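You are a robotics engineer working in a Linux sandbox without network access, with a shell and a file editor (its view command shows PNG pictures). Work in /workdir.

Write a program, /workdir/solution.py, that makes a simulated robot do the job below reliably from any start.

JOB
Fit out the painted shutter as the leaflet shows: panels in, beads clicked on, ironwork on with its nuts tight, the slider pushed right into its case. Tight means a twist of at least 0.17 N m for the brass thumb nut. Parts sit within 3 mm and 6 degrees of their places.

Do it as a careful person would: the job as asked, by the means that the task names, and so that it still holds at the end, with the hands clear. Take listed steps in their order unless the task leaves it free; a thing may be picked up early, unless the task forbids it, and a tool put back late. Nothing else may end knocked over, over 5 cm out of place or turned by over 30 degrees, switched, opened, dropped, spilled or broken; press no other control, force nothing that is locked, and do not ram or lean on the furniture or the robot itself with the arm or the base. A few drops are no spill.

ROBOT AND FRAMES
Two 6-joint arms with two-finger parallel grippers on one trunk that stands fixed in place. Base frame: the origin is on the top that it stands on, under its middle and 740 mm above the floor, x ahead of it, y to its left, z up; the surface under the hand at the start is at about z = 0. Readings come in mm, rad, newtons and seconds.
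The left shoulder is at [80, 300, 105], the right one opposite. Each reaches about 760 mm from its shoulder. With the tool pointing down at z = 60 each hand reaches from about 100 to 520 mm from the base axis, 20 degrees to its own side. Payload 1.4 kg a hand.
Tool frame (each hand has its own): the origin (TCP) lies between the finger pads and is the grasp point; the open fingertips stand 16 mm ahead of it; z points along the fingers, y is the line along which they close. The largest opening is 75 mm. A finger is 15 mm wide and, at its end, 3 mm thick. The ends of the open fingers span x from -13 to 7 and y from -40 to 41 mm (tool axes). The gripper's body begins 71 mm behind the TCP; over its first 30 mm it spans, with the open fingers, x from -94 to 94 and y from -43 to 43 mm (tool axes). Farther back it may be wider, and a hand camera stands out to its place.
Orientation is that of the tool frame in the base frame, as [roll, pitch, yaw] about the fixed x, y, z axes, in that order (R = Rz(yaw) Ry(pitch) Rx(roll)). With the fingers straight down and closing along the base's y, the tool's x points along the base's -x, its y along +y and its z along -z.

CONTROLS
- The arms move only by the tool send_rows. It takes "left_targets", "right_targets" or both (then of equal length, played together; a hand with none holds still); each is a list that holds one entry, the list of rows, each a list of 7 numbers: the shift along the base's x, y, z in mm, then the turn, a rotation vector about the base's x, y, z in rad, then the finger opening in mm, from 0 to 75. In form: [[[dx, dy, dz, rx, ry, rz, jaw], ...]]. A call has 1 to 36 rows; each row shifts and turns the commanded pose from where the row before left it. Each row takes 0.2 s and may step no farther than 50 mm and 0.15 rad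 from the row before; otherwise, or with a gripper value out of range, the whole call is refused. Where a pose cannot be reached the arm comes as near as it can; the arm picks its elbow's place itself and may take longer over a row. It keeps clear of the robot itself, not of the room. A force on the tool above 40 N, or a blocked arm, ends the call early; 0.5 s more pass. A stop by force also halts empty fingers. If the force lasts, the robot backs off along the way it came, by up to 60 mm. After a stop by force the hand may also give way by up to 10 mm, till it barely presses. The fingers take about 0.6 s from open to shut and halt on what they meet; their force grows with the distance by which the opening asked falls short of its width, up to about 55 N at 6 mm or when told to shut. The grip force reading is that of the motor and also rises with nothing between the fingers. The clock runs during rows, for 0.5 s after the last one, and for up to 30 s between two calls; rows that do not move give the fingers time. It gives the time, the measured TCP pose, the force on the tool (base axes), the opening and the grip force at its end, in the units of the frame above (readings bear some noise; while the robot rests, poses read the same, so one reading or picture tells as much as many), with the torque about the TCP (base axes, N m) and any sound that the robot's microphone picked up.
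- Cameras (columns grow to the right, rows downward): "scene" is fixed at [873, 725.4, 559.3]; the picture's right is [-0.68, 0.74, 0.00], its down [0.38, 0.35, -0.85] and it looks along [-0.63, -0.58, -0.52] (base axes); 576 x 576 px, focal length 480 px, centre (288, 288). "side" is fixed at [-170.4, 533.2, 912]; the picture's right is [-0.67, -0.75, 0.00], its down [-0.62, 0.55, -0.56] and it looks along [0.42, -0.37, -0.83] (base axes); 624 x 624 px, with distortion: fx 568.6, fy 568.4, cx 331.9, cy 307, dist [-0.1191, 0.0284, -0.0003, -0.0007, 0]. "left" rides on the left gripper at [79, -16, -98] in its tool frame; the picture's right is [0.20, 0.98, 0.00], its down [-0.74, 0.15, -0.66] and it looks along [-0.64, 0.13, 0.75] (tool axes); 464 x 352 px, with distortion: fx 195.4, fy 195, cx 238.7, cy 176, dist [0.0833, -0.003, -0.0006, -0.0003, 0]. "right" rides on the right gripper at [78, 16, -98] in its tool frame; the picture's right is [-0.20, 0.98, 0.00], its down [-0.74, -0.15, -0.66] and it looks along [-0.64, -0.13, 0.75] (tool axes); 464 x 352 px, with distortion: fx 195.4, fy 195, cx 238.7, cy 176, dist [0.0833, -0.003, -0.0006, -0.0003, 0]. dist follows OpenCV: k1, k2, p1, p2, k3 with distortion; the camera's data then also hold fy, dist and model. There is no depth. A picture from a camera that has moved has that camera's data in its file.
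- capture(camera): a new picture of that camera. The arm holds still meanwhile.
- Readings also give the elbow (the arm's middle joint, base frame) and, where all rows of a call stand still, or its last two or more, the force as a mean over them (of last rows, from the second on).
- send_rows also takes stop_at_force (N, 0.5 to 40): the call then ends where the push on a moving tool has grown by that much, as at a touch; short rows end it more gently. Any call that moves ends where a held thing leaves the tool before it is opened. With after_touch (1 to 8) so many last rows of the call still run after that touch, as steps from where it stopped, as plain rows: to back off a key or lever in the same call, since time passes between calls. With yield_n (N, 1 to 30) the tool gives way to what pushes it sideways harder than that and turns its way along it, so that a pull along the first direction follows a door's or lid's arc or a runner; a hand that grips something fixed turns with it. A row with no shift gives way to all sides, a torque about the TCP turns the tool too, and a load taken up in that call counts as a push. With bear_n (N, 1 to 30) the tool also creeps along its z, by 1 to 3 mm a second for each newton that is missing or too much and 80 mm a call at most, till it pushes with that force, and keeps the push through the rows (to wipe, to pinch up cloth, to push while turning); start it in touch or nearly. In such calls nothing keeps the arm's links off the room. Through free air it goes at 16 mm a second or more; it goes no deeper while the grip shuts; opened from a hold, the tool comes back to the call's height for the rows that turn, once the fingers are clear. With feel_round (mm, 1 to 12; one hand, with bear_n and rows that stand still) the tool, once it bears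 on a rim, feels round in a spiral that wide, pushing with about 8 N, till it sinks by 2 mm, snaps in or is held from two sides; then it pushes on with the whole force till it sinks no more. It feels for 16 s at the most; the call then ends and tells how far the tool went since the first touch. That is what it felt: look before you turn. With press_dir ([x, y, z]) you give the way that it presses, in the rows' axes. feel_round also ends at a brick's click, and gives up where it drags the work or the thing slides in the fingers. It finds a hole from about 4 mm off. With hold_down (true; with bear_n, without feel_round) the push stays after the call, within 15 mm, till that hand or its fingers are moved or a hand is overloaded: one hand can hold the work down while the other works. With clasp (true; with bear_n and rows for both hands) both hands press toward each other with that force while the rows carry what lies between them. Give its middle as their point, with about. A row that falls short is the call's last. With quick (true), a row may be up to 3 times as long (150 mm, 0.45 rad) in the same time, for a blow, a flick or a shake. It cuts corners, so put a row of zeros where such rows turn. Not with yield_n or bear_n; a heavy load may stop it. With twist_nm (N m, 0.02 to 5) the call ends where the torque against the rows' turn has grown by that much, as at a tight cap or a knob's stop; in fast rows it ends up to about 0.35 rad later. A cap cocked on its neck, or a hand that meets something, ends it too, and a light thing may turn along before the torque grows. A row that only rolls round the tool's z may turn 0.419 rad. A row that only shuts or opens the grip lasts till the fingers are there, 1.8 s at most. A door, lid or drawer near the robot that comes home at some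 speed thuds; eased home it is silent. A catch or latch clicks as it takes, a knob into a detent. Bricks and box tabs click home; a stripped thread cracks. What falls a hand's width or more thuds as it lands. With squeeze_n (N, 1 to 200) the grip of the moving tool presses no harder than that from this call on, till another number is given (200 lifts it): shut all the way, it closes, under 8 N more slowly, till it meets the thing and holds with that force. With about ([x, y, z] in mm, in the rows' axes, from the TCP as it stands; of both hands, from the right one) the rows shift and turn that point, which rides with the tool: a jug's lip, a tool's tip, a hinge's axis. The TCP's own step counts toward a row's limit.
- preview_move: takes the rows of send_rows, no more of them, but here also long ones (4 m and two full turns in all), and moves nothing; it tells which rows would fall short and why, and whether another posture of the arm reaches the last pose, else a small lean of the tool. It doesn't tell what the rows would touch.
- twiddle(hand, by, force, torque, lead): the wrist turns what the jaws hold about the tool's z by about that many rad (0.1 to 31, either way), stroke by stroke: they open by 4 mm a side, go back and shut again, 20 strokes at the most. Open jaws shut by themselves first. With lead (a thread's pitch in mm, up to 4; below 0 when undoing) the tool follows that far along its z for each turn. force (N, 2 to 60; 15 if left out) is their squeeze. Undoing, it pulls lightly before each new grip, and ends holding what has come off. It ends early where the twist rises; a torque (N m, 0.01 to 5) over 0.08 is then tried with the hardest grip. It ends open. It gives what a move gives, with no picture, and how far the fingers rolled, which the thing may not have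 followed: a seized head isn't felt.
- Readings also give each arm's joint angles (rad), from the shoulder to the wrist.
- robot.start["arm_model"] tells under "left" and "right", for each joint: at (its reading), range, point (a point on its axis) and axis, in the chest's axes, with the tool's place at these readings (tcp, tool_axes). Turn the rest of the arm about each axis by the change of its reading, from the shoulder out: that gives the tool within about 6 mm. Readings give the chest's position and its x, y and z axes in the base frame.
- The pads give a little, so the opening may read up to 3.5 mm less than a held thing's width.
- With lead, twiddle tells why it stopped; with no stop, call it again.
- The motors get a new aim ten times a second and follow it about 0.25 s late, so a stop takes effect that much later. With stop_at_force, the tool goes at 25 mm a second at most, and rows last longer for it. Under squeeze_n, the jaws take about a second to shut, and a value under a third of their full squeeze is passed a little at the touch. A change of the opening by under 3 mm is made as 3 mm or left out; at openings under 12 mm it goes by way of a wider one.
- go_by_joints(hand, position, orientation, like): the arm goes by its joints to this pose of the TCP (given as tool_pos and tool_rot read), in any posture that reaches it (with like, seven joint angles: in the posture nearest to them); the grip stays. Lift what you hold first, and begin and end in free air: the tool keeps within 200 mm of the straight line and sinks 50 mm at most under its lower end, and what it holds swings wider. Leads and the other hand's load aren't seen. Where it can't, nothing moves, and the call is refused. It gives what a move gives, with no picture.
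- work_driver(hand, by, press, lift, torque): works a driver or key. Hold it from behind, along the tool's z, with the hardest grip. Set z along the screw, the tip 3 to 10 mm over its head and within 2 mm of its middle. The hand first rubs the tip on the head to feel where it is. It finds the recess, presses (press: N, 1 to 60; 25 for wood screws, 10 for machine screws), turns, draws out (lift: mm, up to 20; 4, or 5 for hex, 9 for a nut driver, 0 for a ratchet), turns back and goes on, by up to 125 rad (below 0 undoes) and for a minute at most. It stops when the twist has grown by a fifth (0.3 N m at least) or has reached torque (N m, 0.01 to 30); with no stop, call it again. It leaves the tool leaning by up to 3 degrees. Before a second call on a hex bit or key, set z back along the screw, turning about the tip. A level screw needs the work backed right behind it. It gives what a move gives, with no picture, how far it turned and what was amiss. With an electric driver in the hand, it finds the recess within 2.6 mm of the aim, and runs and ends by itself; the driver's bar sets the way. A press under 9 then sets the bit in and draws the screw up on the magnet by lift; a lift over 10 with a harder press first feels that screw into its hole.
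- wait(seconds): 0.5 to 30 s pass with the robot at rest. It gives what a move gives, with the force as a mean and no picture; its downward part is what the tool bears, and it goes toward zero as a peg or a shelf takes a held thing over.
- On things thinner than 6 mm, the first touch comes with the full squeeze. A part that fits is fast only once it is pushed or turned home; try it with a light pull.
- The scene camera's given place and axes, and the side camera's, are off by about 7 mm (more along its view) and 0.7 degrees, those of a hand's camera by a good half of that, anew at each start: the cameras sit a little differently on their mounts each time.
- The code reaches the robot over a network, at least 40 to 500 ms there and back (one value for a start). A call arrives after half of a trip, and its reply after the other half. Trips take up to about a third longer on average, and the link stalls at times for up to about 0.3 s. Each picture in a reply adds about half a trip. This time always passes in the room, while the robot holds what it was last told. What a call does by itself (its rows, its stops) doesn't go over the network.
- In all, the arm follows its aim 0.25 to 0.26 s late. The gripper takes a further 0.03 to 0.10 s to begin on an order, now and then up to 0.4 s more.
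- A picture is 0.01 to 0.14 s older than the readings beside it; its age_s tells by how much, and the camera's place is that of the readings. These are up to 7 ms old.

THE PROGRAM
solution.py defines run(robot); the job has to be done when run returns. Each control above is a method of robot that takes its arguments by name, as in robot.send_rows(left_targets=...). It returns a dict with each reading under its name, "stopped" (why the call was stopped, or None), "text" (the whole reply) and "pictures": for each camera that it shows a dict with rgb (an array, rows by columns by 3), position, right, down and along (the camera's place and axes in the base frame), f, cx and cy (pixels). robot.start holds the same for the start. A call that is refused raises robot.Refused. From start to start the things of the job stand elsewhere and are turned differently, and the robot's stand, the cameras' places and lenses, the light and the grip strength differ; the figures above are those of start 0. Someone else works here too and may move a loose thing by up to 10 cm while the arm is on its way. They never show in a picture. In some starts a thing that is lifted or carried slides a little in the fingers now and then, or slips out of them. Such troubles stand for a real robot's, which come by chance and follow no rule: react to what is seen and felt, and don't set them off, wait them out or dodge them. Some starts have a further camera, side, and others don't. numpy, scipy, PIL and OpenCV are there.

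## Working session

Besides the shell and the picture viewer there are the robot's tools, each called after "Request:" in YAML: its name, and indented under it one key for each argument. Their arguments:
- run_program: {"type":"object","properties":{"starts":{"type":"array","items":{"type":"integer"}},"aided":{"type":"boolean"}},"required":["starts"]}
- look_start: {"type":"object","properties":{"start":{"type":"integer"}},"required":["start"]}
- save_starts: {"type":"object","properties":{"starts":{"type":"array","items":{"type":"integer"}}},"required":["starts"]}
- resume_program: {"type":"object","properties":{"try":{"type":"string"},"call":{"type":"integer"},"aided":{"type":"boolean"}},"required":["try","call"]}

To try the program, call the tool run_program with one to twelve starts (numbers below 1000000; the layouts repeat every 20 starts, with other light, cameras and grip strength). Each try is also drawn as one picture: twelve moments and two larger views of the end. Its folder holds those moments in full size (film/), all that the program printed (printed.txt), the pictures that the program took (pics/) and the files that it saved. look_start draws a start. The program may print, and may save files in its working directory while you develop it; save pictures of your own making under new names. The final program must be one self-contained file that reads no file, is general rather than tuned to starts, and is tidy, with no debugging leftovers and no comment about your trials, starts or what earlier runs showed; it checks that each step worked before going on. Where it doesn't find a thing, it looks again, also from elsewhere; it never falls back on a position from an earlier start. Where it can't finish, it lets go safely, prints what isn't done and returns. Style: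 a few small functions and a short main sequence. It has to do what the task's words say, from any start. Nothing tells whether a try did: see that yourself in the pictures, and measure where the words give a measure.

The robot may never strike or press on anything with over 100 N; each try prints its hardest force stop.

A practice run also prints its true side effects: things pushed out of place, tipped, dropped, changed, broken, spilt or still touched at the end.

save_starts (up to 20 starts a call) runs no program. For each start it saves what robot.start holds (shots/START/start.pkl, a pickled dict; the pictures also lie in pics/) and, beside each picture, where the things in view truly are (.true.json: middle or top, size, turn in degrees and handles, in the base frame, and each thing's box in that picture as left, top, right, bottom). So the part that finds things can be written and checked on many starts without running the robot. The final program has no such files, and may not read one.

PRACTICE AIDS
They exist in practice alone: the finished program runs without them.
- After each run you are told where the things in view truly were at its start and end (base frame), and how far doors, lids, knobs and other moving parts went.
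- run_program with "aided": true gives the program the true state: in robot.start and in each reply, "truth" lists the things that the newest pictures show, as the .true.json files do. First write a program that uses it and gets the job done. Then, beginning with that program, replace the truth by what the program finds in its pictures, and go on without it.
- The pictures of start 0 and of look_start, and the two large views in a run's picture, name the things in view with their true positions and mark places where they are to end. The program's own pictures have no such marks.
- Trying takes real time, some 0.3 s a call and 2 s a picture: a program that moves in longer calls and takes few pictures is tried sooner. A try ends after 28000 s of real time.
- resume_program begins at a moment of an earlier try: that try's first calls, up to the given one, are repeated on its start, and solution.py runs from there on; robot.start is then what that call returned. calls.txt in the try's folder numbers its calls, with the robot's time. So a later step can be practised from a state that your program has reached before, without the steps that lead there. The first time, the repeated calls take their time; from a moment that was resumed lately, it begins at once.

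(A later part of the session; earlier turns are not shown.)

```bash
cd /workdir && cat src/c_arm.py
```

```text
# ---------------------------------------------------------------- arms

DOWN = np.diag([-1., 1, -1, 1])                        # the tool with its fingers straight down
FLANGE = shift(-44, 0, -166.25) @ DOWN                 # the tool as seen from the wrist
LOW = np.array([-2.4, -1.5, -1.0, -3.05, -1.5, -2.04])
HIGH = np.array([2.4, 2.0, 1.45, -.06, 1.5, 2.04])
# The left hand's finger outlines as its camera sees them, each from its root outside over the tip to the inside.
FINGERS = np.array([[[5.3, -25.7, -59.5], [5.4, -25.6, -54.7], [5.3, -8.1, -12.7], [4.9, -3.5, 14.1],
                     [4.6, -.8, 16.3], [-11.4, -.4, 9.3], [-50.5, -2.8, -35.5]],
                    [[3.3, 24.5, -65.6], [5.0, 22.6, -49.4], [5.3, 6.9, -12.4], [5.1, 2.0, 15.3],
                     [3.9, 0, 16.0], [-6.6, -1.5, 12.4], [-49.4, 1.7, -32.4]]])
# Errors of an arm: its foot, joint zeros, sag, the tool's seat, and what holds near the last look alone.
ERRORS = np.r_[spread((20, 20, 5), (1, 1, 3.5)), np.radians([2.5] * 4 + [5] + [.8] * 5), spread(1, .3), spread(.8, .2)]
LOCAL = slice(22, 28)
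# Added doubts for a view that fits badly, each with its price: the model fails near there, or the board has been pushed.
MISTRUST = [(np.r_[np.zeros(22), spread(8, 2)], .08), (np.r_[spread((30, 30, 0), (0, 0, 4)), np.zeros(22)], .1)]


def forward(a):
    """The tool's pose, from the arm's foot, at joint angles a."""
    return (turn(2, a[0]) @ shift(20, 0, 105) @ turn(1, a[1]) @ shift(0, 0, 264) @ turn(1, a[2]) @ shift(245, 0, 60)
            @ turn(1, a[3]) @ shift(0, 0, -74) @ turn(0, a[4]) @ turn(2, a[5]) @ FLANGE)


def inverse(tool):
    """Joint angles for tool poses given from the arm's foot; out of reach the elbow is past its limit."""
    x, y, up, _ = np.moveaxis(tool @ inv(FLANGE), (-2, -1), (0, 1))
    swing, forearm = np.arctan2(y[3], x[3]), np.hypot(245, 60)
    out, aside = np.cos(swing) * x + np.sin(swing) * y, np.cos(swing) * y - np.sin(swing) * x
    pitch = np.arctan2(out[2], up[2])
    r, z = out[3] - 20 + 74 * np.sin(pitch), up[3] - 105 + 74 * np.cos(pitch)
    bend = np.arccos(np.clip((r * r + z * z - 264 ** 2 - forearm ** 2) / (2 * 264 * forearm), -1, 1))
    shoulder = np.arctan2(r, z) - np.arctan2(forearm * np.sin(bend), 264 + forearm * np.cos(bend))
    elbow = bend - np.arctan2(245, 60)
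    return np.stack([swing, shoulder, elbow, pitch - shoulder - elbow, -np.arcsin(np.clip(aside[2], -1, 1)),
                     np.arctan2(aside[0], aside[1])], -1)


TUCKED = inverse(shift(270, 0, 200) @ turn(1, -.26) @ DOWN)


def stretch(a):
    """From 0 to 1: how near the arm is to being straight, where its model no longer holds well."""
    return ramp(a[..., 2], -.55, -.95)


def joint_path(corners, step=.12):
    """Joint angles in even steps from the first corner through the others."""
    path = []
    for a, b in zip(corners, corners[1:]):
        count = int(max(np.abs(b - a).max() / step, norm(forward(a)[:3, 3] - forward(b)[:3, 3]) / (290 * step))) + 1
        path += [a + (b - a) * (k + 1) / count for k in range(count)]
    return path


def routes(arm, start, goal):
    """Ways for the tool from one pose to another: straight, then level at several heights, then more and more drawn in."""
    a, b = inverse(start), inverse(goal)
    straight = [start, *map(forward, joint_path([a, b]))]
    for lift in (None, 0, 12, 25):
        heights = np.linspace(start[2, 3], goal[2, 3], len(straight))
        route = [shift(0, 0, (z if lift is None else heights.max() + lift) - T[2, 3]) @ T for z, T in zip(heights, straight)]
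        if arm.slack(inverse(np.array(route))).min() > min(0, arm.slack(a) - .001):
            yield route[1:] if lift is None else route + [goal]
    for tuck in (0, .1, .2, .35, .6, 1):
        corners = [a, *(end + tuck * (TUCKED - end) * (0, 1, 1, 1, 1, 0) for end in (a, b)), b]
        yield list(map(forward, joint_path(corners)))


def between(A, B, t):
    T = shift(*(A[:3, 3] + t * (B[:3, 3] - A[:3, 3])))
    T[:3, :3] = A[:3, :3] @ from_vector(t * to_vector(inv(A) @ B))[:3, :3]
    return T


def rows_through(poses, jaw):
    return [[*map(float, B[:3, 3] - A[:3, 3]), *map(float, to_vector(B @ inv(A))[3:].round(9)), jaw]
            for A, B in zip(poses, poses[1:])]


class Arm:
    """One arm with its hand camera. Its methods take and give true poses, in shutter axes."""

    def __init__(self, robot, name, sounds):
        self.robot, self.name, self.sounds, self.side = robot, name, sounds, 1 if name == "left" else -1
        self.foot = shift(60, 300 * self.side, 0)           # in the robot's axes
        self.stand = self.foot                              # in shutter axes, once the shutter is found
        self.errors, self.doubt = np.zeros(len(ERRORS)), np.diag(ERRORS ** 2)
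        self.reply, self.jaw, self.parked, self.other = robot.start, 75., False, None
        self.held = self.grasp = self.taken = None          # the part in the hand, the grip and its first pose there
        self.lost = None                                    # the kind and the last pose of a part that slipped out
        self.shunned, self.previewed = [], {}               # tool poses that went wrong, and those asked about
        self.knocks = 0                                     # hard stops in this step; each makes the arm slower
        self.strokes = {}                                   # for each tilt, the tool poses that turn the next nut
        self.looked_from, self.gains = self.reading(), 1
        self.mount = self.given_mount = inv(self.foot @ self.reading()) @ View(robot.start["pictures"][name]).pose

    def read(self, what):
        return self.reply[f"{self.name}_{what}"]

    def reading(self):
        T = shift(*self.read("tool_pos"))
        T[:3, :3] = Rotation.from_euler("xyz", self.read("tool_rot")).as_matrix()
        return inv(self.foot) @ T

    def true(self, reading, errors=None):
        """Where the tool is when it reads so."""
        e, a = self.errors if errors is None else errors, inverse(reading)
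        upper, fore, hand = np.sin(a[1]), np.cos(a[1] + a[2]), np.sin(a[1:4].sum())
        sag = [0, e[11] * upper + e[12] * fore, e[13] * fore, e[14] * hand, e[15] * np.sin(a[4]), 0]
        bent = forward(a + np.r_[0, e[6:11]] + sag) @ inv(forward(a)) @ reading
        return self.stand @ from_vector(e[:6]) @ bent @ from_vector(e[16:22] + e[LOCAL])

    def tool(self):
        return self.true(self.reading())

    def aim(self, goal):
        """The reading at which the tool is at the goal."""
        reading = inv(self.stand @ from_vector(self.errors[:6])) @ goal
        for _ in range(3):
            reading = reading @ inv(self.true(reading)) @ goal
        return reading

    def call(self, control, **arguments):
        self.parked = False
        try:
            self.reply = getattr(self.robot, control)(**arguments)
        except self.robot.Refused as refusal:
            raise Trouble(f"a move was refused: {refusal}")
        self.sounds.add(str(self.reply.get("heard", "")))
        self.knocks += any(words in str(self.reply["stopped"]) for words in ("passed its limit", "blocked"))
        if self.held and self.read("gripper_width") < self.grasp.width - 6:
            self.held, self.lost = None, (self.held.kind, self.tool() @ self.held.pose)
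            raise Trouble("it slipped out of the fingers")
        return self.reply

    def play(self, readings, jaw=None, rest=0, origin=None, **options):
        """Moves on through these readings, from the present one unless told otherwise. Returns why it stopped early."""
        self.jaw = self.jaw if jaw is None else float(min(jaw, 75))
        poses = [self.reading() if origin is None else origin]
        for goal in readings:
            step, start = to_vector(inv(poses[-1]) @ goal), poses[-1]
            count = int(max(norm(step[:3]) / 40 * (1 + self.knocks), norm(step[3:]) / (.4 if "quick" in options else .14))) + 1
            poses += [between(start, goal, (k + 1) / count) for k in range(count)]
        rows = rows_through(poses + poses[-1:] * rest, self.jaw)
        for first in range(0, len(rows), 36):
            if self.call("send_rows", **{self.name + "_targets": [rows[first:first + 36]]}, **options)["stopped"]:
                break
        return self.reply["stopped"]

    def angles(self, goals):
        """Roughly, the joint readings at which the tool is at the goals."""
        return inverse(inv(self.stand @ from_vector(self.errors[:6])) @ goals) - np.r_[0, self.errors[6:11]]

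    def slack(self, angles):
        """How far, in rad, joint readings are from the nearest limit; these bind both the read and the true angles."""
        zeros = np.r_[0, self.errors[6:11]]
        return np.minimum(angles + zeros.clip(max=0) - LOW, HIGH - angles - zeros.clip(0)).min(-1)

    def reaches(self, goal):
        """Whether the arm gets to a goal without meeting the robot; asked near the feet, with the other arm parked."""
        out, key = (goal - self.stand)[:2, 3], tuple(np.rint(goal[:3] * (30, 30, 30, .3)).flat)
        if self.other.parked and min(norm(out), norm((goal - self.other.stand)[:2, 3])) < 215 and key not in self.previewed:
            end = inverse(self.aim(shift(*-4 * unit(out), 0) @ goal))
            path = joint_path([inverse(self.reading()), np.r_[end[0], TUCKED[1:5], end[5]], end], .35)
            rows = rows_through([self.reading(), *map(forward, path)], 75.)
            self.previewed[key] = "every row is in reach" in self.robot.preview_move(**{self.name + "_targets": [rows]})
        return self.previewed.get(key, True)

    def give_up(self, goal, why):
        """Ends a step, and has the planner prefer another tool pose next time."""
        self.shunned.append(goal)
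        raise Trouble(why)

    def leaned(self, goal):
        """The goal, leaned outward as little as brings it within reach."""
        x, y = goal[:2, 3] - self.stand[:2, 3]
        pivot = spot(*goal[:3, 3], np.degrees(np.arctan2(y, x)))
        choices = np.array([pivot @ turn(1, -lean) @ inv(pivot) @ goal for lean in np.arange(0, .9, .02)])
        return choices[self.slack(self.angles(choices)).clip(max=.03).argmax()]

    def move(self, goal, **options):
        return self.play([self.aim(goal)], **options)

    def grip(self, opening):
        self.play([], opening, rest=1)
        return self.read("gripper_width")

    def press(self, way, newtons, **options):
        """Bears on something in a direction."""
        way = unit((self.aim(shift(*10 * way) @ self.tool()) - self.reading())[:3, 3])
        self.play([], rest=6, bear_n=newtons, press_dir=way.tolist(), **options)

    def settle(self, goal, within=.7, tries=5, **options):
        """Creeps up to a goal in free air, against the joints' friction."""
        for _ in range(tries):
            if apart(self.tool(), goal) < within or self.move(goal, rest=1, **options):
                break

    def fingers(self, width):
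        return (FINGERS + np.array([[[0, -width / 2, 0]], [[0, width / 2, 0]]])) * (1, self.side, 1)

    def capture(self):
        """A picture that knows the arm's reading and the hand's opening."""
        view = View(self.robot.capture(camera=self.name)["pictures"][self.name])
        view.rgb *= self.gains
        view.reading, view.width = inv(self.foot) @ view.pose @ inv(self.given_mount), self.read("gripper_width")
        return view

    def mask_hand(self, view):
        hand = np.zeros(view.free.shape, np.uint8)
        for u in view.pixels(carry(inv(self.mount), self.fingers(view.width))):
            cv2.fillPoly(hand, [np.rint(np.vstack([u, (u[-1, 0], 400), (u[0, 0], 400)])).astype(np.int32)], 1)
        hand[int(u[-1, 1]) - 15:] = 1
        view.free &= cv2.dilate(hand, np.ones((7, 7))) == 0

    def calibrate_mount(self, views):
        """Finds the camera's true place on the hand from the open fingers' outlines."""
        ends = self.fingers(75)
        edge = np.repeat(range(6), (6, 25, 14, 1, 4, 25))
        t = np.concatenate([(np.arange(n) + .5) / n for n in np.bincount(edge)])[:, None]
        points = (ends[:, edge] * (1 - t) + ends[:, edge + 1] * t).reshape(-1, 3)
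        tangents = ((ends[:, edge + 1] - ends[:, edge]) * np.array([-1, 1])[:, None, None] * self.side).reshape(-1, 3)
        sides, prior = np.tile((ANY, BLACK), (len(points), 1)), np.diag(spread((3, 3, 6), .4) ** -2)

        def seen(d):
            back = inv(self.given_mount @ from_vector(d))
            return carry(back, points), *views[0].normals(carry(back, points), tangents @ back[:3, :3].T)

        def contrast(d):
            there, normal, _ = seen(d)
            pixels = views[0].pixels(there) + np.array([-3, 3])[:, None, None] * normal
            return sum(-np.diff(tint(view.colours(pixels))[..., 0], axis=0).clip(-.2, 0).mean() for view in views)

        d = max((np.r_[xyz, 0, 0, 0.] for xyz in box(range(-9, 10, 3), range(-9, 10, 3), range(-20, 21, 4))), key=contrast)
        for reach in (8, 6, 4, 3, 2, 2):
            there, normal, moves = seen(d)
            jacobian, H, g = -np.c_[moves, np.cross(there, moves)], prior.copy(), -prior @ d
            for view in views:
                offset, merit = find_edges(view, view.pixels(there), normal, sides, reach)
                weight = 4 / len(views) * merit / (1 + (4 * offset / reach) ** 2)
                H += jacobian.T @ (jacobian * weight[:, None])
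                g += jacobian.T @ (weight * offset)
            d = d + np.linalg.solve(H, g)
        self.mount = self.given_mount @ from_vector(d)

    def fade(self, view):
        """Forgets what was local to the last look, the more the farther this one is from it."""
        keep = .9 * np.exp(-norm(to_vector(inv(self.looked_from) @ view.reading) * (1, 1, 1, 200, 200, 200)) / 60)
        far, last = stretch(inverse(view.reading)), self.errors[LOCAL]
        fresh = np.diag(ERRORS[LOCAL] * (1 + 7 * far * bool(self.held))) ** 2 + np.outer(last, last)
        self.errors[LOCAL] *= keep
        self.doubt[LOCAL] *= keep
        self.doubt[:, LOCAL] *= keep
        self.doubt[LOCAL, LOCAL] += fresh * (1 - keep ** 2)
        self.looked_from = view.reading

    def absorb(self, view, parts, rough):
        """Fits a view and folds the camera pose that it shows into the arm's errors, as a Kalman filter.

        While the model is still rough, the fit starts from many poses. Returns how well the view fits.
        """
        expected = view.pose = self.true(view.reading) @ self.mount
        jacobian = np.array([to_vector(inv(expected) @ self.true(view.reading, self.errors + d) @ self.mount)
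                             for d in np.eye(len(ERRORS)) * 1e-5]).T / 1e-5
        before, fits = jacobian @ self.doubt @ jacobian.T, []
        rough = bool(rough or np.trace(before[:3, :3]) > 20)
        for view.pose in camera_guesses(view, before) if rough else [expected]:
            after, agreement = fit_camera(view, expected, before, parts, (14, 10, 7) * rough + (8, 5, 3, 2, 2))
            miss = to_vector(inv(expected) @ view.pose)
            fits.append((agreement - .06 * bool(fits) - miss @ inv(before) @ miss / 400, after, view.pose))
            if fits[-1][0] > .62:
                break
        agreement, after, view.pose = max(fits, key=lambda fit: fit[0])
        gain, errors = self.doubt @ jacobian.T @ inv(before), self.errors
        for _ in range(3):
            miss = to_vector(inv(self.true(view.reading) @ self.mount) @ view.pose)
            self.errors = errors + gain @ (miss + jacobian @ (self.errors - errors))
        self.doubt = self.doubt - gain @ (before - after) @ gain.T
        return agreement

    def learn(self, view, parts, rough=False):
        """Refines the arm's model by a view; one that fits badly is tried again, trusting the model less."""
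        self.fade(view)
        errors, doubt, outcomes = self.errors, self.doubt, []
        for mistrust, price in [(0 * ERRORS, 0)] + MISTRUST:
            self.errors, self.doubt = errors, doubt + np.diag(mistrust ** 2)
            outcomes.append((self.absorb(view, parts, rough) - price, self.errors, self.doubt, view.pose))
            if rough or outcomes[0][0] > .55:
                break
        agreement, self.errors, self.doubt, view.pose = max(outcomes, key=lambda outcome: outcome[0])
        if len(outcomes) > 1:
            say("  mistrust %.2f %.2f %.2f" % tuple(o[0] for o in outcomes), self.errors[LOCAL][:3])
        return agreement

    def calibrate(self, views, order):
        """Fits the arm's model afresh to views of the shutter, taken in this order. Tells whether they agree."""
        self.errors, self.doubt = np.zeros(len(ERRORS)), np.diag(ERRORS ** 2)
        self.calibrate_mount(views)
        for view in views:
            self.mask_hand(view)
        agreements = [self.learn(views[k], [], rough=True) for k in order]
        say(" ".join("%.2f" % a for a in agreements), self.errors[:3], np.degrees(self.errors[3:11]), 100 * white_balance(views))
        if min(agreements[:2]) < .5:
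            return False
        self.gains = white_balance(views)
        for view in views:
            view.rgb *= self.gains
        return True
```

```bash
cd /workdir && sed -n 1,290p src/e_job.py
```

```text
# ---------------------------------------------------------------- the job

# What the left hand looks at to see its side of the bench; mirrored for the right.
SIGHTS = [(120, 440), (150, 220), (40, 60), (-90, 0), (-150, 200), (-20, 320), (-130, 460)]
LEVELS = (BOARD, TOP + 8)    # about where loose parts lie: beside the shutter or on it
# Where a part that has caught is tried next: mm along the tool's x and y, and degrees about its z.
PECKS = [(0, 0, 0), (0, 0, 0), (1.7, 0, 0), (-1.7, 0, 0), (0, 1.3, .4), (0, -1.3, -.4)]
# Degrees by which a part that is held by a round piece may turn about the tool's x and z.
WOBBLE = {"handle": (3, .3), "slider": (.7, 2.5)}
TIGHT = .23      # N m, with a margin for the wrist's friction


def track(view, arm, parts):
    """Finds the held part in the hand: near where it was taken, unless it has clearly slid."""
    tool, (roll, yaw) = view.pose @ inv(arm.mount), WOBBLE.get(arm.held.kind, (.7, .7))

    def fitted(slides, doubt, reaches):
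        guesses = [Part(arm.held.kind, tool @ shift(x, 0, z) @ turn(1, a) @ arm.taken) for x, z, a in slides]
        return [fit_part([view], guess, parts, doubt, reaches, tool @ shift(0, 0, 9)) for guess in guesses]

    def merit(part):
        moved = to_vector(inv(tool) @ part.pose @ inv(arm.taken))
        return part.score - .03 * norm(moved[:3]) - .5 * norm(moved[3:])

    fits = fitted([(0, 0, 0), (2.2, 0, 0), (-2.2, 0, 0), (0, 2.2, 0), (0, -2.2, 0)],
                  spread((1.2, .3, .6), (roll, 1.5, yaw)), (5, 3, 2, 2))
    if max(fits, key=merit).score < .5:
        fits += fitted([(0, 0, 0), (0, 6, 0), (8, 0, 0), (-8, 0, 0), (0, 2, .2), (0, 2, -.2)],
                       spread((4, .3, 3), (roll, 6, yaw)), (10, 7, 5, 3, 2, 2))
    best = max(fits, key=merit)
    arm.held.pose, arm.held.score = inv(tool) @ best.pose, best.score
    say("    track %.2f %.2f" % (fits[0].score, best.score), mm(arm.held.pose @ inv(arm.taken)))
    if best.score > max(fits[0].score + .15, .4):
        say("  SLID", mm(arm.held.pose @ inv(arm.taken)), "%.2f %.2f" % (fits[0].score, best.score))
        arm.taken = arm.held.pose


def has_rolled(view, arm, parts):
    """Whether the held hinge has rolled about its knuckle, which lets the hand sink as if the hinge went on."""
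    knuckle = shift(0, 29.6, 7.6)
    poses = [view.pose @ inv(arm.mount) @ arm.held.pose @ knuckle @ turn(0, -a) @ inv(knuckle) for a in np.arange(0, .6, .07)]
    fits = [fit_part([view], Part("hinge", pose), parts, spread(1.5, 2)) for pose in poses]
    say("  rolled?", " ".join("%.2f" % p.score for p in fits), mm(max(fits, key=lambda p: p.score).pose))
    return max(fits, key=lambda p: p.score).pose[2, 2] < np.cos(.12)


def twist(arm):
    return arm.read("moment")[2]


def twist_withstood(arm):
    """Grips the nut and twists it harder and harder; tells whether the wrist's torque shows that it is tight."""
    arm.play([], 0, rest=1, squeeze_n=200)
    origin, torques = arm.reading(), []
    while len(torques) < 16 and arm.read("gripper_width") > 18:
        arm.play([origin @ inv(arm.grasp.pose) @ turn(2, -.03) @ arm.grasp.pose], rest=1, origin=origin)
        torques.append(twist(arm))
        say("%.2f" % torques[-1], end=" ")
        if len(torques) > 2 and np.mean(torques[-2:]) > TIGHT + .04:
            return True
        if len(torques) == 4 and np.mean(torques[1:]) < .09:
            break
    return len(torques) == 16 and np.mean(torques[-4:]) > TIGHT


class Job:
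    def __init__(self, robot):
        self.robot, self.parts, self.sounds = robot, [], set()
        self.arms = [Arm(robot, name, self.sounds) for name in ("left", "right")]
        self.arms[1].other, self.arms[0].other = self.arms
        self.working, self.pecks = self.arms[1], None

    def loose(self, kind):
        return [p for p in self.parts if p.kind == kind and not p.fitted]

    def fitted(self):
        return [p for p in self.parts if p.fitted]

    def clicked(self):
        return any("snap" in sound for sound in self.sounds)

    def others(self, part):
        return [p for p in self.parts if p is not part]

    def unlisted(self, part):
        """Whether what is seen is neither a part on the list, nor a better seen one of its colour, nor the robot."""
        alike = [p for p in self.parts
                 if p.kind == part.kind or p.shape.materials[0] == part.shape.materials[0] and p.score > part.score + .15]
        return not any(p.overlaps(part) for p in alike) and not self.robots_foot(part)

    def robots_foot(self, part):
        """Whether what seems to be ironwork is one of the robot's dark feet."""
        skin = carry(self.working.foot @ inv(self.working.stand) @ part.pose, part.shape.skin)
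        return part.shape.materials[0] == BLACK and np.median(TRUNK.distance(skin * (1, 1, 0))) < 8

    # ------------------------------------------------------------ getting about

    def swing(self, arm, goal, jaw=None):
        """Goes to a pose by the lowest route that keeps clear of things."""
        ends, opening = (arm.reading(), arm.aim(goal)), max(arm.read("gripper_width"), jaw or 0)

        def gap(reading):
            return clearance(arm, arm.true(reading), opening, self.parts, arm.held)

        enough, ways = min(14, gap(ends[0]) - 1, gap(ends[1]) - 1), []
        for route in routes(arm, *ends):
            ways.append((min(gap(between(A, B, t)) for A, B in zip([ends[0]] + route, route) for t in (.5, 1)), route))
            if ways[-1][0] >= enough:
                break
        stopped = arm.play(max(ways, key=lambda way: way[0])[1], jaw)
        if stopped:
            raise Trouble(stopped)
        arm.settle(goal, 4, 2)

    def park(self, arm):
        self.swing(arm, arm.stand @ spot(0, 0, 0, 35 * arm.side) @ shift(210, 0, 150) @ turn(1, -.1) @ DOWN)
        arm.parked = True

    def travel(self, arm, goal, jaw=None):
        if not arm.other.parked:
            self.park(arm.other)
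        self.working = arm
        self.swing(arm, arm.leaned(goal), jaw)

    def rise(self, arm, height):
        arm.settle(arm.leaned(shift(0, 0, height) @ arm.tool()), 4, 3)

    # ------------------------------------------------------------ looking

    def look(self, arm):
        """Takes a picture, and refines the arm's model and the held part's pose by it."""
        view = arm.capture()
        arm.mask_hand(view)
        arm.learn(view, self.parts + ([Part(arm.held.kind, arm.tool() @ arm.held.pose)] if arm.held else []))
        if arm.held:
            track(view, arm, self.parts)
            note_held(view, arm, self.parts)
        return view

    def stations(self, arm, roll=0):
        """Tool poses from which this hand sees its side of the bench."""
        for x, y in SIGHTS:
            x, y, _ = carry(inv(arm.stand), (x, y * arm.side, 0))
            radius = np.clip(np.hypot(x, y) - 70, 165, 430)
            tilt = np.clip((np.hypot(x, y) - radius - 25) / 250, -.2, .35)
            yield arm.stand @ turn(2, np.arctan2(y, x)) @ spot(radius, 0, 175, roll) @ turn(1, -tilt) @ DOWN

    def look_around(self, point):
        """Views of a spot from three sides, by the nearer hand."""
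        arm = min(self.arms, key=lambda a: abs(norm(a.stand[:2, 3] - point[:2]) - 250))
        radial, views = np.degrees(np.arctan2(*(point - arm.stand[:3, 3])[1::-1])), []
        for roll in (70, 0, -70):
            poses = [spot(*point[:2], height, radial + share * roll) @ shift(out, 0, 0) @ turn(1, -tilt) @ DOWN
                     for share in (1, .5) for height in (105, 140)
                     for out, tilt in ((-45, .25), (-10, 0), (40, -.2), (-120, .45), (-200, .6))]
            poses = sorted((p for p in poses if arm.slack(arm.angles(p)) > .05), key=lambda p: stretch(arm.angles(p)) > .2)
            pose = next((p for p in poses if clearance(arm, p, 75, self.parts) > 20), None)
            if pose is not None:
                self.travel(arm, pose, 75)
                views.append(self.look(arm))
        return views or [self.look(arm)]

    def scan(self, view, kinds, level=BOARD):
        """Takes the loose parts in view into the list; of those that overlap or are too many, the better seen stay."""
        kept = self.fitted()
        middle = np.r_[view.pose[:2, 3] + 180 * view.pose[:2, 2], level]
        found = [p for kind in kinds for p in detect(view, kind, middle, 270, kept)
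                 if p.whole and p.score > .5 and not self.robots_foot(p)]
        for part in found:
            part.sure = part.score > .62 and part.pose[2, 2] > .998
            if "bead" in part.kind:
                part.pose = nearest_alike(part.kind, part.pose, spot(0, 0, 0, heading(part.pose)))
        for part in sorted(found + [p for p in self.parts if not p.fitted], key=lambda p: -p.score - p.shape.radius / 400):
            if sum(p.kind == part.kind for p in kept) < len(STEPS[part.kind]) and not any(part.overlaps(p) for p in kept):
                kept.append(part)
        self.parts = kept

    def locate(self, kind, guess):
        """Studies from several sides how a part that is not on the list lies, at or near a guessed pose."""
        fallen = Part(kind, resting(SHAPES[kind], guess, self.parts)[0])
        views, leads = self.look_around(fallen.middle()), []
        seen = [(p, view) for view in views for level in LEVELS
                for p in detect(view, kind, (*fallen.middle()[:2], level), 170, self.fitted())]
        for part, view in sorted(seen, key=lambda pair: -pair[0].score):
            if self.unlisted(part) and all(norm(part.middle() - p.middle()) > 4 for p, _ in leads):
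                leads.append((part, view))
        found = [examine([view] + [v for v in views if v is not view], kind, part.pose, self.parts)
                 for part, view in leads[:3] + [(fallen, views[0])]]
        part = max(filter(self.unlisted, found), key=lambda p: p.score, default=fallen)
        if part.score < .66:    # it may lean on something
            found = [refit(views, kind, part.pose @ rolled(kind, roll), self.parts) for roll in range(30, 360, 30)]
            found += tumbled(views, fallen, self.parts)
            part = max([part, *filter(self.unlisted, found)], key=lambda p: p.score - .04 * (p is not part))
        say("  locate", "%.2f" % part.score, self.robot.n, kind, len(views), " ".join("%.2f" % p.score for p in found), mm(part.pose))
        note_part(views, part)
        if part.score > .36:
            part.pose = (nearest_alike(kind, part.pose, guess) if "bead" in kind
                         else max(variants(kind, part.pose), key=lambda pose: pose[2, 1]))    # rolled as its stances are
            part.sure = part.studied = True
            self.parts.append(part)

    def search(self, kind):
        """Looks over the whole bench, in more and more ways, till a loose part of this kind is found."""
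        for roll, arm in itertools.product((65, -65, 0), sorted(self.arms, key=lambda a: a is not self.working)):
            for pose in self.stations(arm, roll):
                self.travel(arm, pose, 75)
                view = self.look(arm)
                for level in LEVELS:
                    self.scan(view, [kind], level)
                if self.loose(kind):
                    say("  search", self.robot.n, kind, roll, "%.2f" % self.loose(kind)[0].score, mm(self.loose(kind)[0].pose))
                    return

    def survey(self):
        """Finds the shutter, calibrates each arm on it and lists the loose parts."""
        pictures = self.robot.start["pictures"]
        overviews = [View(pictures[camera]) for camera in ("scene", "side") if camera in pictures]
        shutter = shutter_match(overviews, (350, 0), 600, range(-12, 13, 3))
        for arm in self.arms:
            arm.stand = inv(shutter) @ arm.foot
        for arm in self.arms:
            for roll in (0, 20, -20):
                views = []
                for pose in list(self.stations(arm, roll)):
                    self.travel(arm, pose, 75)
                    views.append(arm.capture())
                if arm.calibrate(views, (2, 3, 1, 4, 5, 0, 6)):
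                    break
            else:
                raise Trouble(f"the {arm.name} camera cannot make out the shutter")
            for view in views:
                self.scan(view, STEPS)

    # ------------------------------------------------------------ handling

    def confirm(self, arm, part, grip, thorough):
        """Looks at a loose part from near, and makes sure that it still lies about as expected."""
        view, others, doubtful = self.look(arm), self.others(part), thorough and not part.studied
        seen, rivals = refit([view], part.kind, part.pose, others), []
        if doubtful or thorough and seen.score < .4:
            rivals = [examine([view], part.kind, seen.pose, others)]
            rivals += detect(view, part.kind, part.pose[:3, 3], 140, self.fitted())
        for rival in rivals:
            rival.pose = nearest_alike(part.kind, rival.pose, part.pose)
            off = to_vector(inv(part.pose) @ rival.pose)
            if rival.score > max(.55, seen.score + .2) and norm(off[:3]) < 23 and norm(off[3:]) < .2:
                seen = rival
        other_way = max([p.score for p in rivals if doubtful and p.overlaps(seen) and apart(p.pose, seen.pose) > 8],
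                        default=0)
        say("  confirm %d %.2f" % (self.robot.n, seen.score), mm(inv(part.pose) @ seen.pose), "%.2f" % other_way)
        note_part([view], seen)
        if seen.score < max(other_way, .4 if doubtful else .28) or apart(seen.pose, part.pose) > (25 if thorough else 12):
            arm.give_up(part.pose @ grip.pose, "it lies otherwise than it seemed")
        part.pose = seen.pose

    def pick(self, arm, part, grip):
        """Looks at a part twice on the way down and grips it, anew if the hand is drawn aside by that."""
        self.travel(arm, shift(0, 0, 45) @ part.pose @ grip.pose @ shift(0, 0, -10), 75)
        part.sure = False
        self.confirm(arm, part, grip, True)
        part.studied = False
        arm.move(arm.leaned(shift(0, 0, 12) @ part.pose @ grip.pose @ shift(0, 0, -10)), jaw=grip.opening, rest=1,
                 stop_at_force=20)
        self.confirm(arm, part, grip, False)
        goal = part.pose @ grip.pose
        arm.settle(goal @ shift(*17 * unit(goal[2, :3] * (1, 0, 1))), 1.2, 3, stop_at_force=20)
        for last in (False, True):
            arm.settle(goal, 1.2, 5, stop_at_force=20)
            before = arm.tool()
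            say("  at grip", mm(inv(goal) @ before), end="")
            if apart(before, goal) > 6:
                arm.give_up(goal, "the hand does not get to it")
            held = abs(arm.grip(0) - grip.width + .5) < 3.2
            say(" width", arm.read("gripper_width"), mm(inv(goal) @ arm.tool()))
            if held and (last or norm((inv(before) @ arm.tool())[[0, 2], 3]) < 1.1):
                break
            arm.grip(grip.opening)
            if not held:
                arm.give_up(goal, "the grip failed")
        self.parts.remove(part)
        part.pose = arm.taken = from_vector(to_vector(inv(arm.tool()) @ goal) * (1, 0, 1, 0, 1, 0)) @ inv(grip.pose)
        arm.held, arm.grasp = part, grip

    def dislodge(self, arm, bead, grip):
        """Shoves a bead off what it lies against, where that cramps the grip. Tells whether it did."""
        cramp = room_cost(arm, bead.pose @ grip.pose, grip.opening, self.others(bead))
        if cramp <= CRAMPED or abs(bead.pose[2, 0]) > .08:
            return False
        cost, way = shove(self.arms, bead, self.others(bead))
        say("  shove?", self.robot.n, "%.1f %.1f" % (cost, cramp))
```

```bash
cd /workdir && sed -n 290,540p src/e_job.py; cat src/f_run.py; cat mkd.sh; cat fin.py
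```

```text
        say("  shove?", self.robot.n, "%.1f %.1f" % (cost, cramp))
        if cost >= cramp:
            return False
        arm, tools, opening = way
        self.travel(arm, shift(0, 0, 45) @ tools[0], 75)
        self.look(arm)
        arm.grip(opening)
        arm.shunned.append(tools[0])
        bead.sure = False
        arm.settle(shift(0, 0, 16) @ tools[0], 1.2, 3, stop_at_force=15)
        arm.settle(tools[0], 1.2, 3, stop_at_force=15)
        say("  SHOVE", self.robot.n, arm.name, mm(tools[0]), mm(inv(tools[0]) @ arm.tool()), brief(arm))
        if apart(arm.tool(), tools[0]) < 6:
            arm.play([arm.aim(tool) for tool in tools[1:]], stop_at_force=10)
        say("  shoved", self.robot.n, mm(inv(tools[-1]) @ arm.tool()), brief(arm))
        self.rise(arm, 40)
        arm.grip(75)
        return True

    def release(self, arm):
        """Opens the fingers and draws them clear."""
        part, arm.held = arm.held, None
        part.pose = arm.tool() @ part.pose
        self.parts.append(part)
        sideways = arm.tool()[2, 2] > -.4
        arm.grip(arm.grasp.opening + 12 * sideways)
        arm.settle(arm.leaned(arm.tool() @ shift(0, 0, -45 if sideways else -20)), 4, 2)
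        self.rise(arm, 30)
        arm.grip(75)
        return part

    def set_down(self, arm, pose, within=9):
        """Lifts the held part, carries it to a free spot and lets it go there."""
        self.rise(arm, 30)
        self.travel(arm, shift(0, 0, 25) @ pose @ inv(arm.held.pose))
        self.look(arm)
        goal = pose @ inv(arm.held.pose)
        arm.settle(shift(0, 0, 7) @ goal, 2, 3)
        arm.move(shift(0, 0, -3) @ goal, stop_at_force=10)
        say("  set down", self.robot.n, mm(inv(pose) @ arm.tool() @ arm.held.pose), brief(arm))
        if apart(arm.tool(), goal) > within:
            arm.give_up(goal, "it cannot be set down there")
        part = self.release(arm)
        part.sure = pose[2, 2] > .999 and part.score > .4
        floor = carry(pose, part.shape.corners)[:, 2].min() - part.shape.corners[:, 2].min()
        lying = laid(part.kind, stance(part.kind, pose))
        part.pose = spot(*part.middle()[:2], floor, heading(part.pose)) @ shift(*-part.shape.middle[:2], 0) @ lying

    def insert(self, arm, place, peck):
        """Lines the held part up with its place and pushes it in, feeling for the way where it catches."""
        kind = arm.held.kind
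        out, first, last = ENTRIES[kind]

        def tool_at(distance):
            return shift(*distance * out) @ place @ inv(arm.held.pose) @ spot(*peck[:2], 0, peck[2])

        def left():
            say("  in?", self.robot.n, mm(inv(place) @ arm.tool() @ arm.held.pose), brief(arm))
            return 0 if "bead" in kind and self.clicked() else way_to_go(kind, arm.tool() @ arm.held.pose, place) - last

        if not entered(kind, arm.tool() @ arm.held.pose, place):
            for distance, within in ((first + 12, 2), (first + 5, .8), (first + 2, .7)):
                self.look(arm)
                if arm.held.score < .25:
                    raise Trouble("it has turned in the fingers")
                arm.settle(arm.leaned(tool_at(distance)), within, 4)
            say("  hover", self.robot.n, mm(inv(place) @ arm.tool() @ arm.held.pose))
            self.sounds.clear()
            arm.move(tool_at(first - 2), stop_at_force=12)
        elif left() < 2.9:
            return True
        for feel in (0,) if kind == "handle" else (0, 3):
            if feel:
                arm.press(-out, 12, feel_round=feel)
                if -5 < left() < 3:
                    return True
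            arm.move(tool_at(last - 3), stop_at_force=14)
            arm.press(-out, 10)
            if -5 < left() < 3:
                return True
        return False

    def drive_home(self, arm):
        """Clicks a bead on or pushes the slider to its stop, and then eases the push."""
        kind = arm.held.kind
        for newtons in [18] if kind == "slider" else (18, 26, 30) if "bead" in kind else []:
            if kind == "slider" or not self.clicked():
                arm.press(-ENTRIES[kind][0], newtons)
                say("  pressed", newtons, (arm.tool() @ arm.held.pose)[:3, 3], brief(arm))
        arm.press(-ENTRIES[kind][0], 1)
        if kind == "hinge" and has_rolled(self.look(arm), arm, self.parts):
            raise Trouble("it has missed its stud and rolled in the fingers")
        return "bead" not in kind or self.clicked()

    def tighten(self, arm):
        """Runs the nut down, stroke by stroke, till it withstands a measured twist."""
        run = [arm.aim(tool) for tool in arm.strokes[arm.grasp.tilt]]

        def nearest():
            return int(np.argmin([apart(arm.reading(), reading) for reading in run]))

        def astray():
            miss = to_vector(inv(run[nearest()]) @ arm.reading())
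            return norm(miss[:3]) > 8 or norm(miss[3:5]) > .09

        nut, arm.held, tight = arm.held, None, False
        say("  stroke", len(run), nearest(), end=" ")
        for k in range(750 // len(run)):
            ahead = [arm.reading()] + run[nearest():-1:3] + run[-1:]
            stopped = arm.play(ahead, 0, squeeze_n=45, twist_nm=.2 if k else .5, quick=True)
            if arm.read("gripper_width") < 18 or astray():
                say("ASTRAY", mm(inv(run[nearest()]) @ arm.reading()), brief(arm))
                break
            down, origin = stopped or twist(arm) > .15, arm.reading() if stopped else ahead[-1]
            if down:
                say("\n  stop", k, "%.2f" % twist(arm), mm(inv(run[nearest()]) @ arm.reading()), brief(arm)[:90], end=" ")
            if arm.play([origin] + run[nearest():0:-3] + run[:1], 36, origin=origin, quick=True) or astray():
                say("CAUGHT", mm(inv(run[nearest()]) @ arm.reading()), brief(arm))
                break
            say("[%.0f]" % norm((arm.reading() - run[0])[:3, 3]), end="")
            if down:
                arm.settle(arm.true(run[0]), 1, 3)
                tight = twist_withstood(arm)
            if tight:
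                break
        say("strokes", k, tight, self.sounds)
        after_tight(self, arm)
        arm.play([], 36, rest=1, squeeze_n=200)
        arm.held = nut
        return tight

    def sits(self, part, place, views):
        part.pose = place
        fit_part(views, part, self.others(part), spread((1.2, 1.2, .4), (.4, .4, 1.2)))
        say("  result %d %.2f %.2f" % (self.robot.n, part.score, inside_score(views, part)), mm(inv(place) @ part.pose))
        note_part(views, part)
        least = .3 if part.kind == "slider" else .35 + .13 / len(views)    # of the slider, only the knob shows
        return part.score * inside_score(views, part) > least and apart(part.pose, place) < 3

    def put(self, arm, place):
        """Puts the held part in its place, makes it fast there and checks how it sits."""
        kind = arm.held.kind
        out, first, _ = ENTRIES[kind]
        if not entered(kind, arm.tool() @ arm.held.pose, place):
            self.rise(arm, 30)
            self.travel(arm, shift(*(first + 20) * out + 20 * (UP - out * out[2])) @ place @ inv(arm.held.pose))
        for peck in PECKS[:3] if "bead" in kind else itertools.islice(self.pecks, len(PECKS)):
            if self.insert(arm, place, peck) and self.drive_home(arm):
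                fast = kind != "nut" or self.tighten(arm)
                part = self.release(arm)
                part.fitted = fast and (self.sits(part, place, [self.look(arm)])
                                        or self.sits(part, place, self.look_around(place[:3, 3])))
                if not part.fitted:
                    raise Trouble("it does not sit fast in its place")
                return
            arm.settle(shift(*(first + 8) * out) @ place @ inv(arm.held.pose), 3, 2)
        goal = place @ inv(arm.held.pose)
        if "bead" in kind:    # then its groove is taken to face up
            arm.held.pose = arm.taken = arm.taken @ rolled(kind, 180)
        arm.give_up(goal, "it does not go in")

    def free_hand(self):
        """After a mishap: sets down what the hand still holds, or finds what it has lost."""
        arm = self.working
        if arm.held and "bead" in arm.held.kind and self.clicked():
            self.release(arm)
        elif arm.held:
            kind, back = arm.held.kind, inv(arm.held.pose)
            roll = stance(kind, DOWN @ arm.held.pose)
            poses = [s @ laid(kind, roll) for s in free_spots(self.arms, kind, roll, self.parts)]
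            spots = [(norm((p @ back - arm.tool())[:2, 3]) / 100 + float(reach_cost(arm, p @ back)), (p,)) for p in poses]
            _, choice = cheapest(spots, lambda pose: room_cost(arm, pose @ back, arm.grasp.opening, self.parts))
            if choice and arm.knocks < 4:
                self.set_down(arm, *choice, 30)
            else:
                arm.move(shift(0, 0, -150) @ arm.tool(), stop_at_force=10)
                self.release(arm)
        else:
            self.rise(arm, 30)
        if arm.lost:
            self.locate(*arm.lost)
            arm.lost = None

    def next_part(self, kind, place):
        """The loose part of this kind that is nearest to a place, once it is known how it lies."""
        for _ in range(6):
            if not self.loose(kind):
                self.search(kind)
            part = min(self.loose(kind), key=lambda p: norm((p.pose - place)[:2, 3]), default=None)
            if part is None:
                break
            if part.sure:
                return part
            self.parts.remove(part)
            self.locate(kind, part.pose)

    def next_move(self, part, place):
        """Plans a part's next move; where that is the other arm's, once more after making room for it."""
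        cost, move = plan(self.arms, part, place, self.parts)
        if move and not move[0].other.parked:
            self.park(move[0].other)
            cost, move = plan(self.arms, part, place, self.parts)
        if move is None:
            part.sure = False
            raise Trouble("it is out of reach")
        say(part.kind, self.robot.n, move[0].name, "tilt %d" % move[1].tilt, "cost %.1f" % cost, mm(part.pose), "->", mm(move[2]))
        return move

    def fit(self, kind, place):
        """Brings a part of this kind to its place, by way of other spots where one grip won't do."""
        mishap, self.pecks = None, itertools.cycle(PECKS)
        self.arms[0].knocks = self.arms[1].knocks = 0
        self.sounds.clear()
        for _ in range(32):
            try:
                if mishap:
                    self.free_hand()
                mishap, part = None, self.next_part(kind, place)
                if part is None:
                    break
                arm, grip, pose = self.next_move(part, place)
                if "bead" in kind and not entered(kind, part.pose, place) and self.dislodge(arm, part, grip):
                    continue
                self.pick(arm, part, grip)
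                if norm((pose - place)[:3, 3]) < 1:
                    return self.put(arm, pose)
                self.set_down(arm, pose)
            except Trouble as trouble:
                mishap = trouble
                say("  TROUBLE", self.robot.n, trouble, brief(self.working))
            if self.working.knocks > 7:
                raise Trouble("the hand keeps running into something")
        raise Trouble(mishap or "it was not found")

    def withdraw(self):
        """Sets down whatever is still held and takes the hand out of the way."""
        for _ in range(3):
            try:
                self.working.lost = None
                self.free_hand()
                return self.park(self.working)
            except Trouble as trouble:
                print(f"The {self.working.name} hand is not clear yet: {trouble}.")


def run(robot):
    job, steps = Job(robot), [(kind, place) for kind, places in STEPS.items() for place in places]
    try:
        job.survey()
        while steps:
            job.fit(*steps[0])
            steps.pop(0)
        print("The shutter is fitted out.")
    except Trouble as trouble:
        print(f"Stopped before a {steps[0][0]} was fitted: {trouble}.")
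        print("Not done:", ", ".join(kind for kind, _ in steps))
    finally:
        job.withdraw()
#!/bin/sh
cd /workdir; sed 's/^def run(/def main(/' src/f_run.py > exp/e12b.py; ./mk.sh exp/e12a.py exp/e12b.py "$@"
"""Builds the final solution: python fin.py [OUT]"""
import ast,sys,re
src=''.join(open(f'/workdir/src/{n}.py').read() for n in ('a_model','b_vision','c_arm','d_plan','e_job','f_run'))
DEV=('say','note_held','note_part','after_tight')
def dev(n):
    if isinstance(n,ast.Expr) and isinstance(n.value,ast.Call) and getattr(n.value.func,'id','') in DEV: return True
    return isinstance(n,ast.If) and not n.orelse and all(dev(b) for b in n.body)
drop=set()
for n in ast.walk(ast.parse(src)):
    if isinstance(n,ast.stmt) and dev(n): drop|=set(range(n.lineno,n.end_lineno+1))
s='\n'.join(l for i,l in enumerate(src.split('\n'),1) if i not in drop)
s=s.replace('cost, move = plan(','_, move = plan(')
s=re.sub(r'\n{4,}','\n\n\n',s).rstrip()+'\n'
assert not re.search(r'\b(say|mm|brief)\(|robot\.n\b',s)
open(sys.argv[1] if len(sys.argv)>1 else '/workdir/solution.py','w').write(s)
print(len(s.split('\n')),'lines, longest',max(map(len,s.split('\n'))))
```

```bash
cd /workdir && ls; ls runs 2>/dev/null | tail -12; cat su.sh dr.sh sy.sh wl.sh mk.sh; cat exp/e12a.py; cat exp/e17.py
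```

```text
ba.py
cal.py
cl.py
col.py
dr.sh
ed.py
exp
fin.py
fing.pkl
fing.py
fr.py
geo.py
jt.py
kin0.py
lay.py
lg.py
link2log.py
mk.sh
mk14.sh
mkd.sh
mock.py
ns.py
off.py
ortho.py
pics
q.py
replay.py
rp.py
runs
shots
solution.py
src
st.py
start0
su.sh
sy.sh
t1.py
t10.py
t11.py
t12.py
t13.py
t14.py
t15.py
t16.py
t17.py
t18.py
t19.py
t2.py
t20.py
t21.py
t22.py
t23.py
t24.py
t3.py
t30.py
t31.py
t32.py
t33.py
t34.py
t35.py
t35b.py
t36.py
t37.py
t38.py
t39.py
t4.py
t40.py
t41.py
t42.py
t43.py
t44.py
t45.py
t46.py
t47.py
t48.py
t49.py
t5.py
t50.py
t51.py
t52.py
t53.py
t54.py
t55.py
t56.py
t57.py
t58.py
t59.py
t6.py
t60.py
t61.py
t62.py
t63.py
t64.py
t65.py
t66.py
t67.py
t68.py
t69.py
t7.py
t8.py
t9.py
tmp
v
vw.py
wl.sh
028_start216
028_start217
028_start219
028_start223
029_start217
030_start217
031_start217
032_start204
032_start205
032_start210
032_start217
033_start217
#!/bin/sh
for d in runs/$(printf %03d $1)_start*; do printf "%s cpu%s:" ${d##*start} "$(tail -1 $d/say.txt | cut -d' ' -f6)"; grep -o -E "TROUBLE [0-9]+ [a-z ]{14}|ASTRAY|CAUGHT|SLID|  search" $d/say.txt | sed -E 's/TROUBLE [0-9]+ //' | sort | uniq -c | tr '\n' ';' | sed 's/  */ /g'; echo; done
#!/bin/sh
# dr.sh RUN START: compact story
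grep -v -E "track|^    |confirm|hover|pressed|in\?|  at grip .*width|slipped out|^  stop|stroke" /workdir/runs/$(printf %03d $1)_start$2/say.txt | sed -E 's/([0-9])\.[0-9]([ )])/\1\2/g; s/-0\b/0/g; s/  */ /g; s/ F\[.*//; s/(locate [0-9.]+ [0-9]+ [a-z ]+[0-9]) [0-9. ]*/\1 /; s/ result ([0-9]+ [0-9.]+).*/ ok \1/; s/ set down ([0-9]+).*/ down/' | cut -c1-${W:-120}
#!/bin/sh
# sy.sh RUN START [pattern to drop]
grep -v -E "track|search .* \[\]|^  File|^    |Traceback|${3:-zzzz}" /workdir/runs/$(printf %03d $1)_start$2/say.txt | sed -e 's/-0\.0\b/0/g; s/\b0\.0\b/0/g; s/  */ /g' | cut -c1-${W:-190}
#!/bin/sh
for d in runs/$(printf %03d $1)_start*; do echo "--- ${d##*start}"; grep -E "=====|SHOVE|locate|TROUBLE|FAILED|NO ROOM|result|Error" $d/say.txt | sed -E 's/([0-9])\.[0-9]([ )])/\1\2/g; s/-0\b/0/g; s/  */ /g; s/(locate [0-9.]+ [0-9]+) [a-z ]+[0-9] [0-9. ]*/\1 /; s/ F\[.*//; s/ \(0 0 0 0 0 0\)//' | cut -c1-90 | head -${2:-24}; done
#!/bin/sh
cd /workdir; cat src/a_model.py src/b_vision.py src/c_arm.py $(ls src/d_*.py src/e_*.py 2>/dev/null) src/dev.py "$@" > solution.py && python -c "import solution"
_fit=Job.fit
def fit(job,kind,place):
    if not SNAPS: say('start',which(job.robot),'missing',[k for k in STEPS if sum(p.kind==k for p in job.parts)<len(STEPS[k])],' '.join('%s%.2f'%(p.kind[:2],p.score) for p in job.parts))
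    SNAPS[job.robot.n]=snap(job)
    try: return _fit(job,kind,place)
    except Trouble as t: say('FAILED',kind,t);raise
Job.fit=fit
full=main
def main(R):
    global WALL
    WALL=1100;job=Job(R);job.survey();rng=np.random.default_rng(int(abs(R.start['pictures']['scene']['position'][0])*10))
    def truth(): return np.array([t['centre'] for t in R.truth if 'hinge' in t['name']])
    for k in range(40):
      try:
        part=job.next_part('hinge',spot(160,rng.choice((200,500)),0))
        if part is None:break
        others=job.others(part)
        ways=[(a,g) for a in job.arms for g in GRIPS['hinge'] if g.width==15 and reach_cost(a,part.pose@g.pose)<1 and clearance(a,shift(0,0,6)@part.pose@g.pose,27,others)>6]
        if not ways:continue
        arm,grip=ways[rng.integers(len(ways))]
        job.travel(arm, shift(0, 0, 45) @ part.pose @ grip.pose @ shift(0, 0, -10), 75);job.confirm(arm,part,grip,False)
        arm.move(arm.leaned(shift(0, 0, 12) @ part.pose @ grip.pose @ shift(0, 0, -10)), jaw=grip.opening, rest=1,stop_at_force=20)
        job.confirm(arm, part, grip, False);t0=truth();goal=part.pose@grip.pose
        arm.settle(shift(0,0,17)@goal,1.2,3);arm.settle(shift(0,0,3)@goal,1.2,3,stop_at_force=20)
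        for z in(0,-2,-4,-6):
            if arm.reply['stopped']:break
            arm.move(shift(0,0,z)@goal,stop_at_force=20)
        b=brief(arm);z=(arm.tool()-goal)[2,3];job.rise(arm,30);job.look(arm);t1=truth()
        d=max(norm(t1-t,axis=1).min() for t in t0) if len(t1) else 999
        say('TOUCH',arm.name,'tilt',grip.tilt,'turn %.0f'%heading(grip.pose),'z %.1f'%z,'moved %.0f'%d,b[:90])
        if d>4:part.sure=False
      except Trouble as t: say('T',t);part.sure=False;job.free_hand()
    job.withdraw()
```

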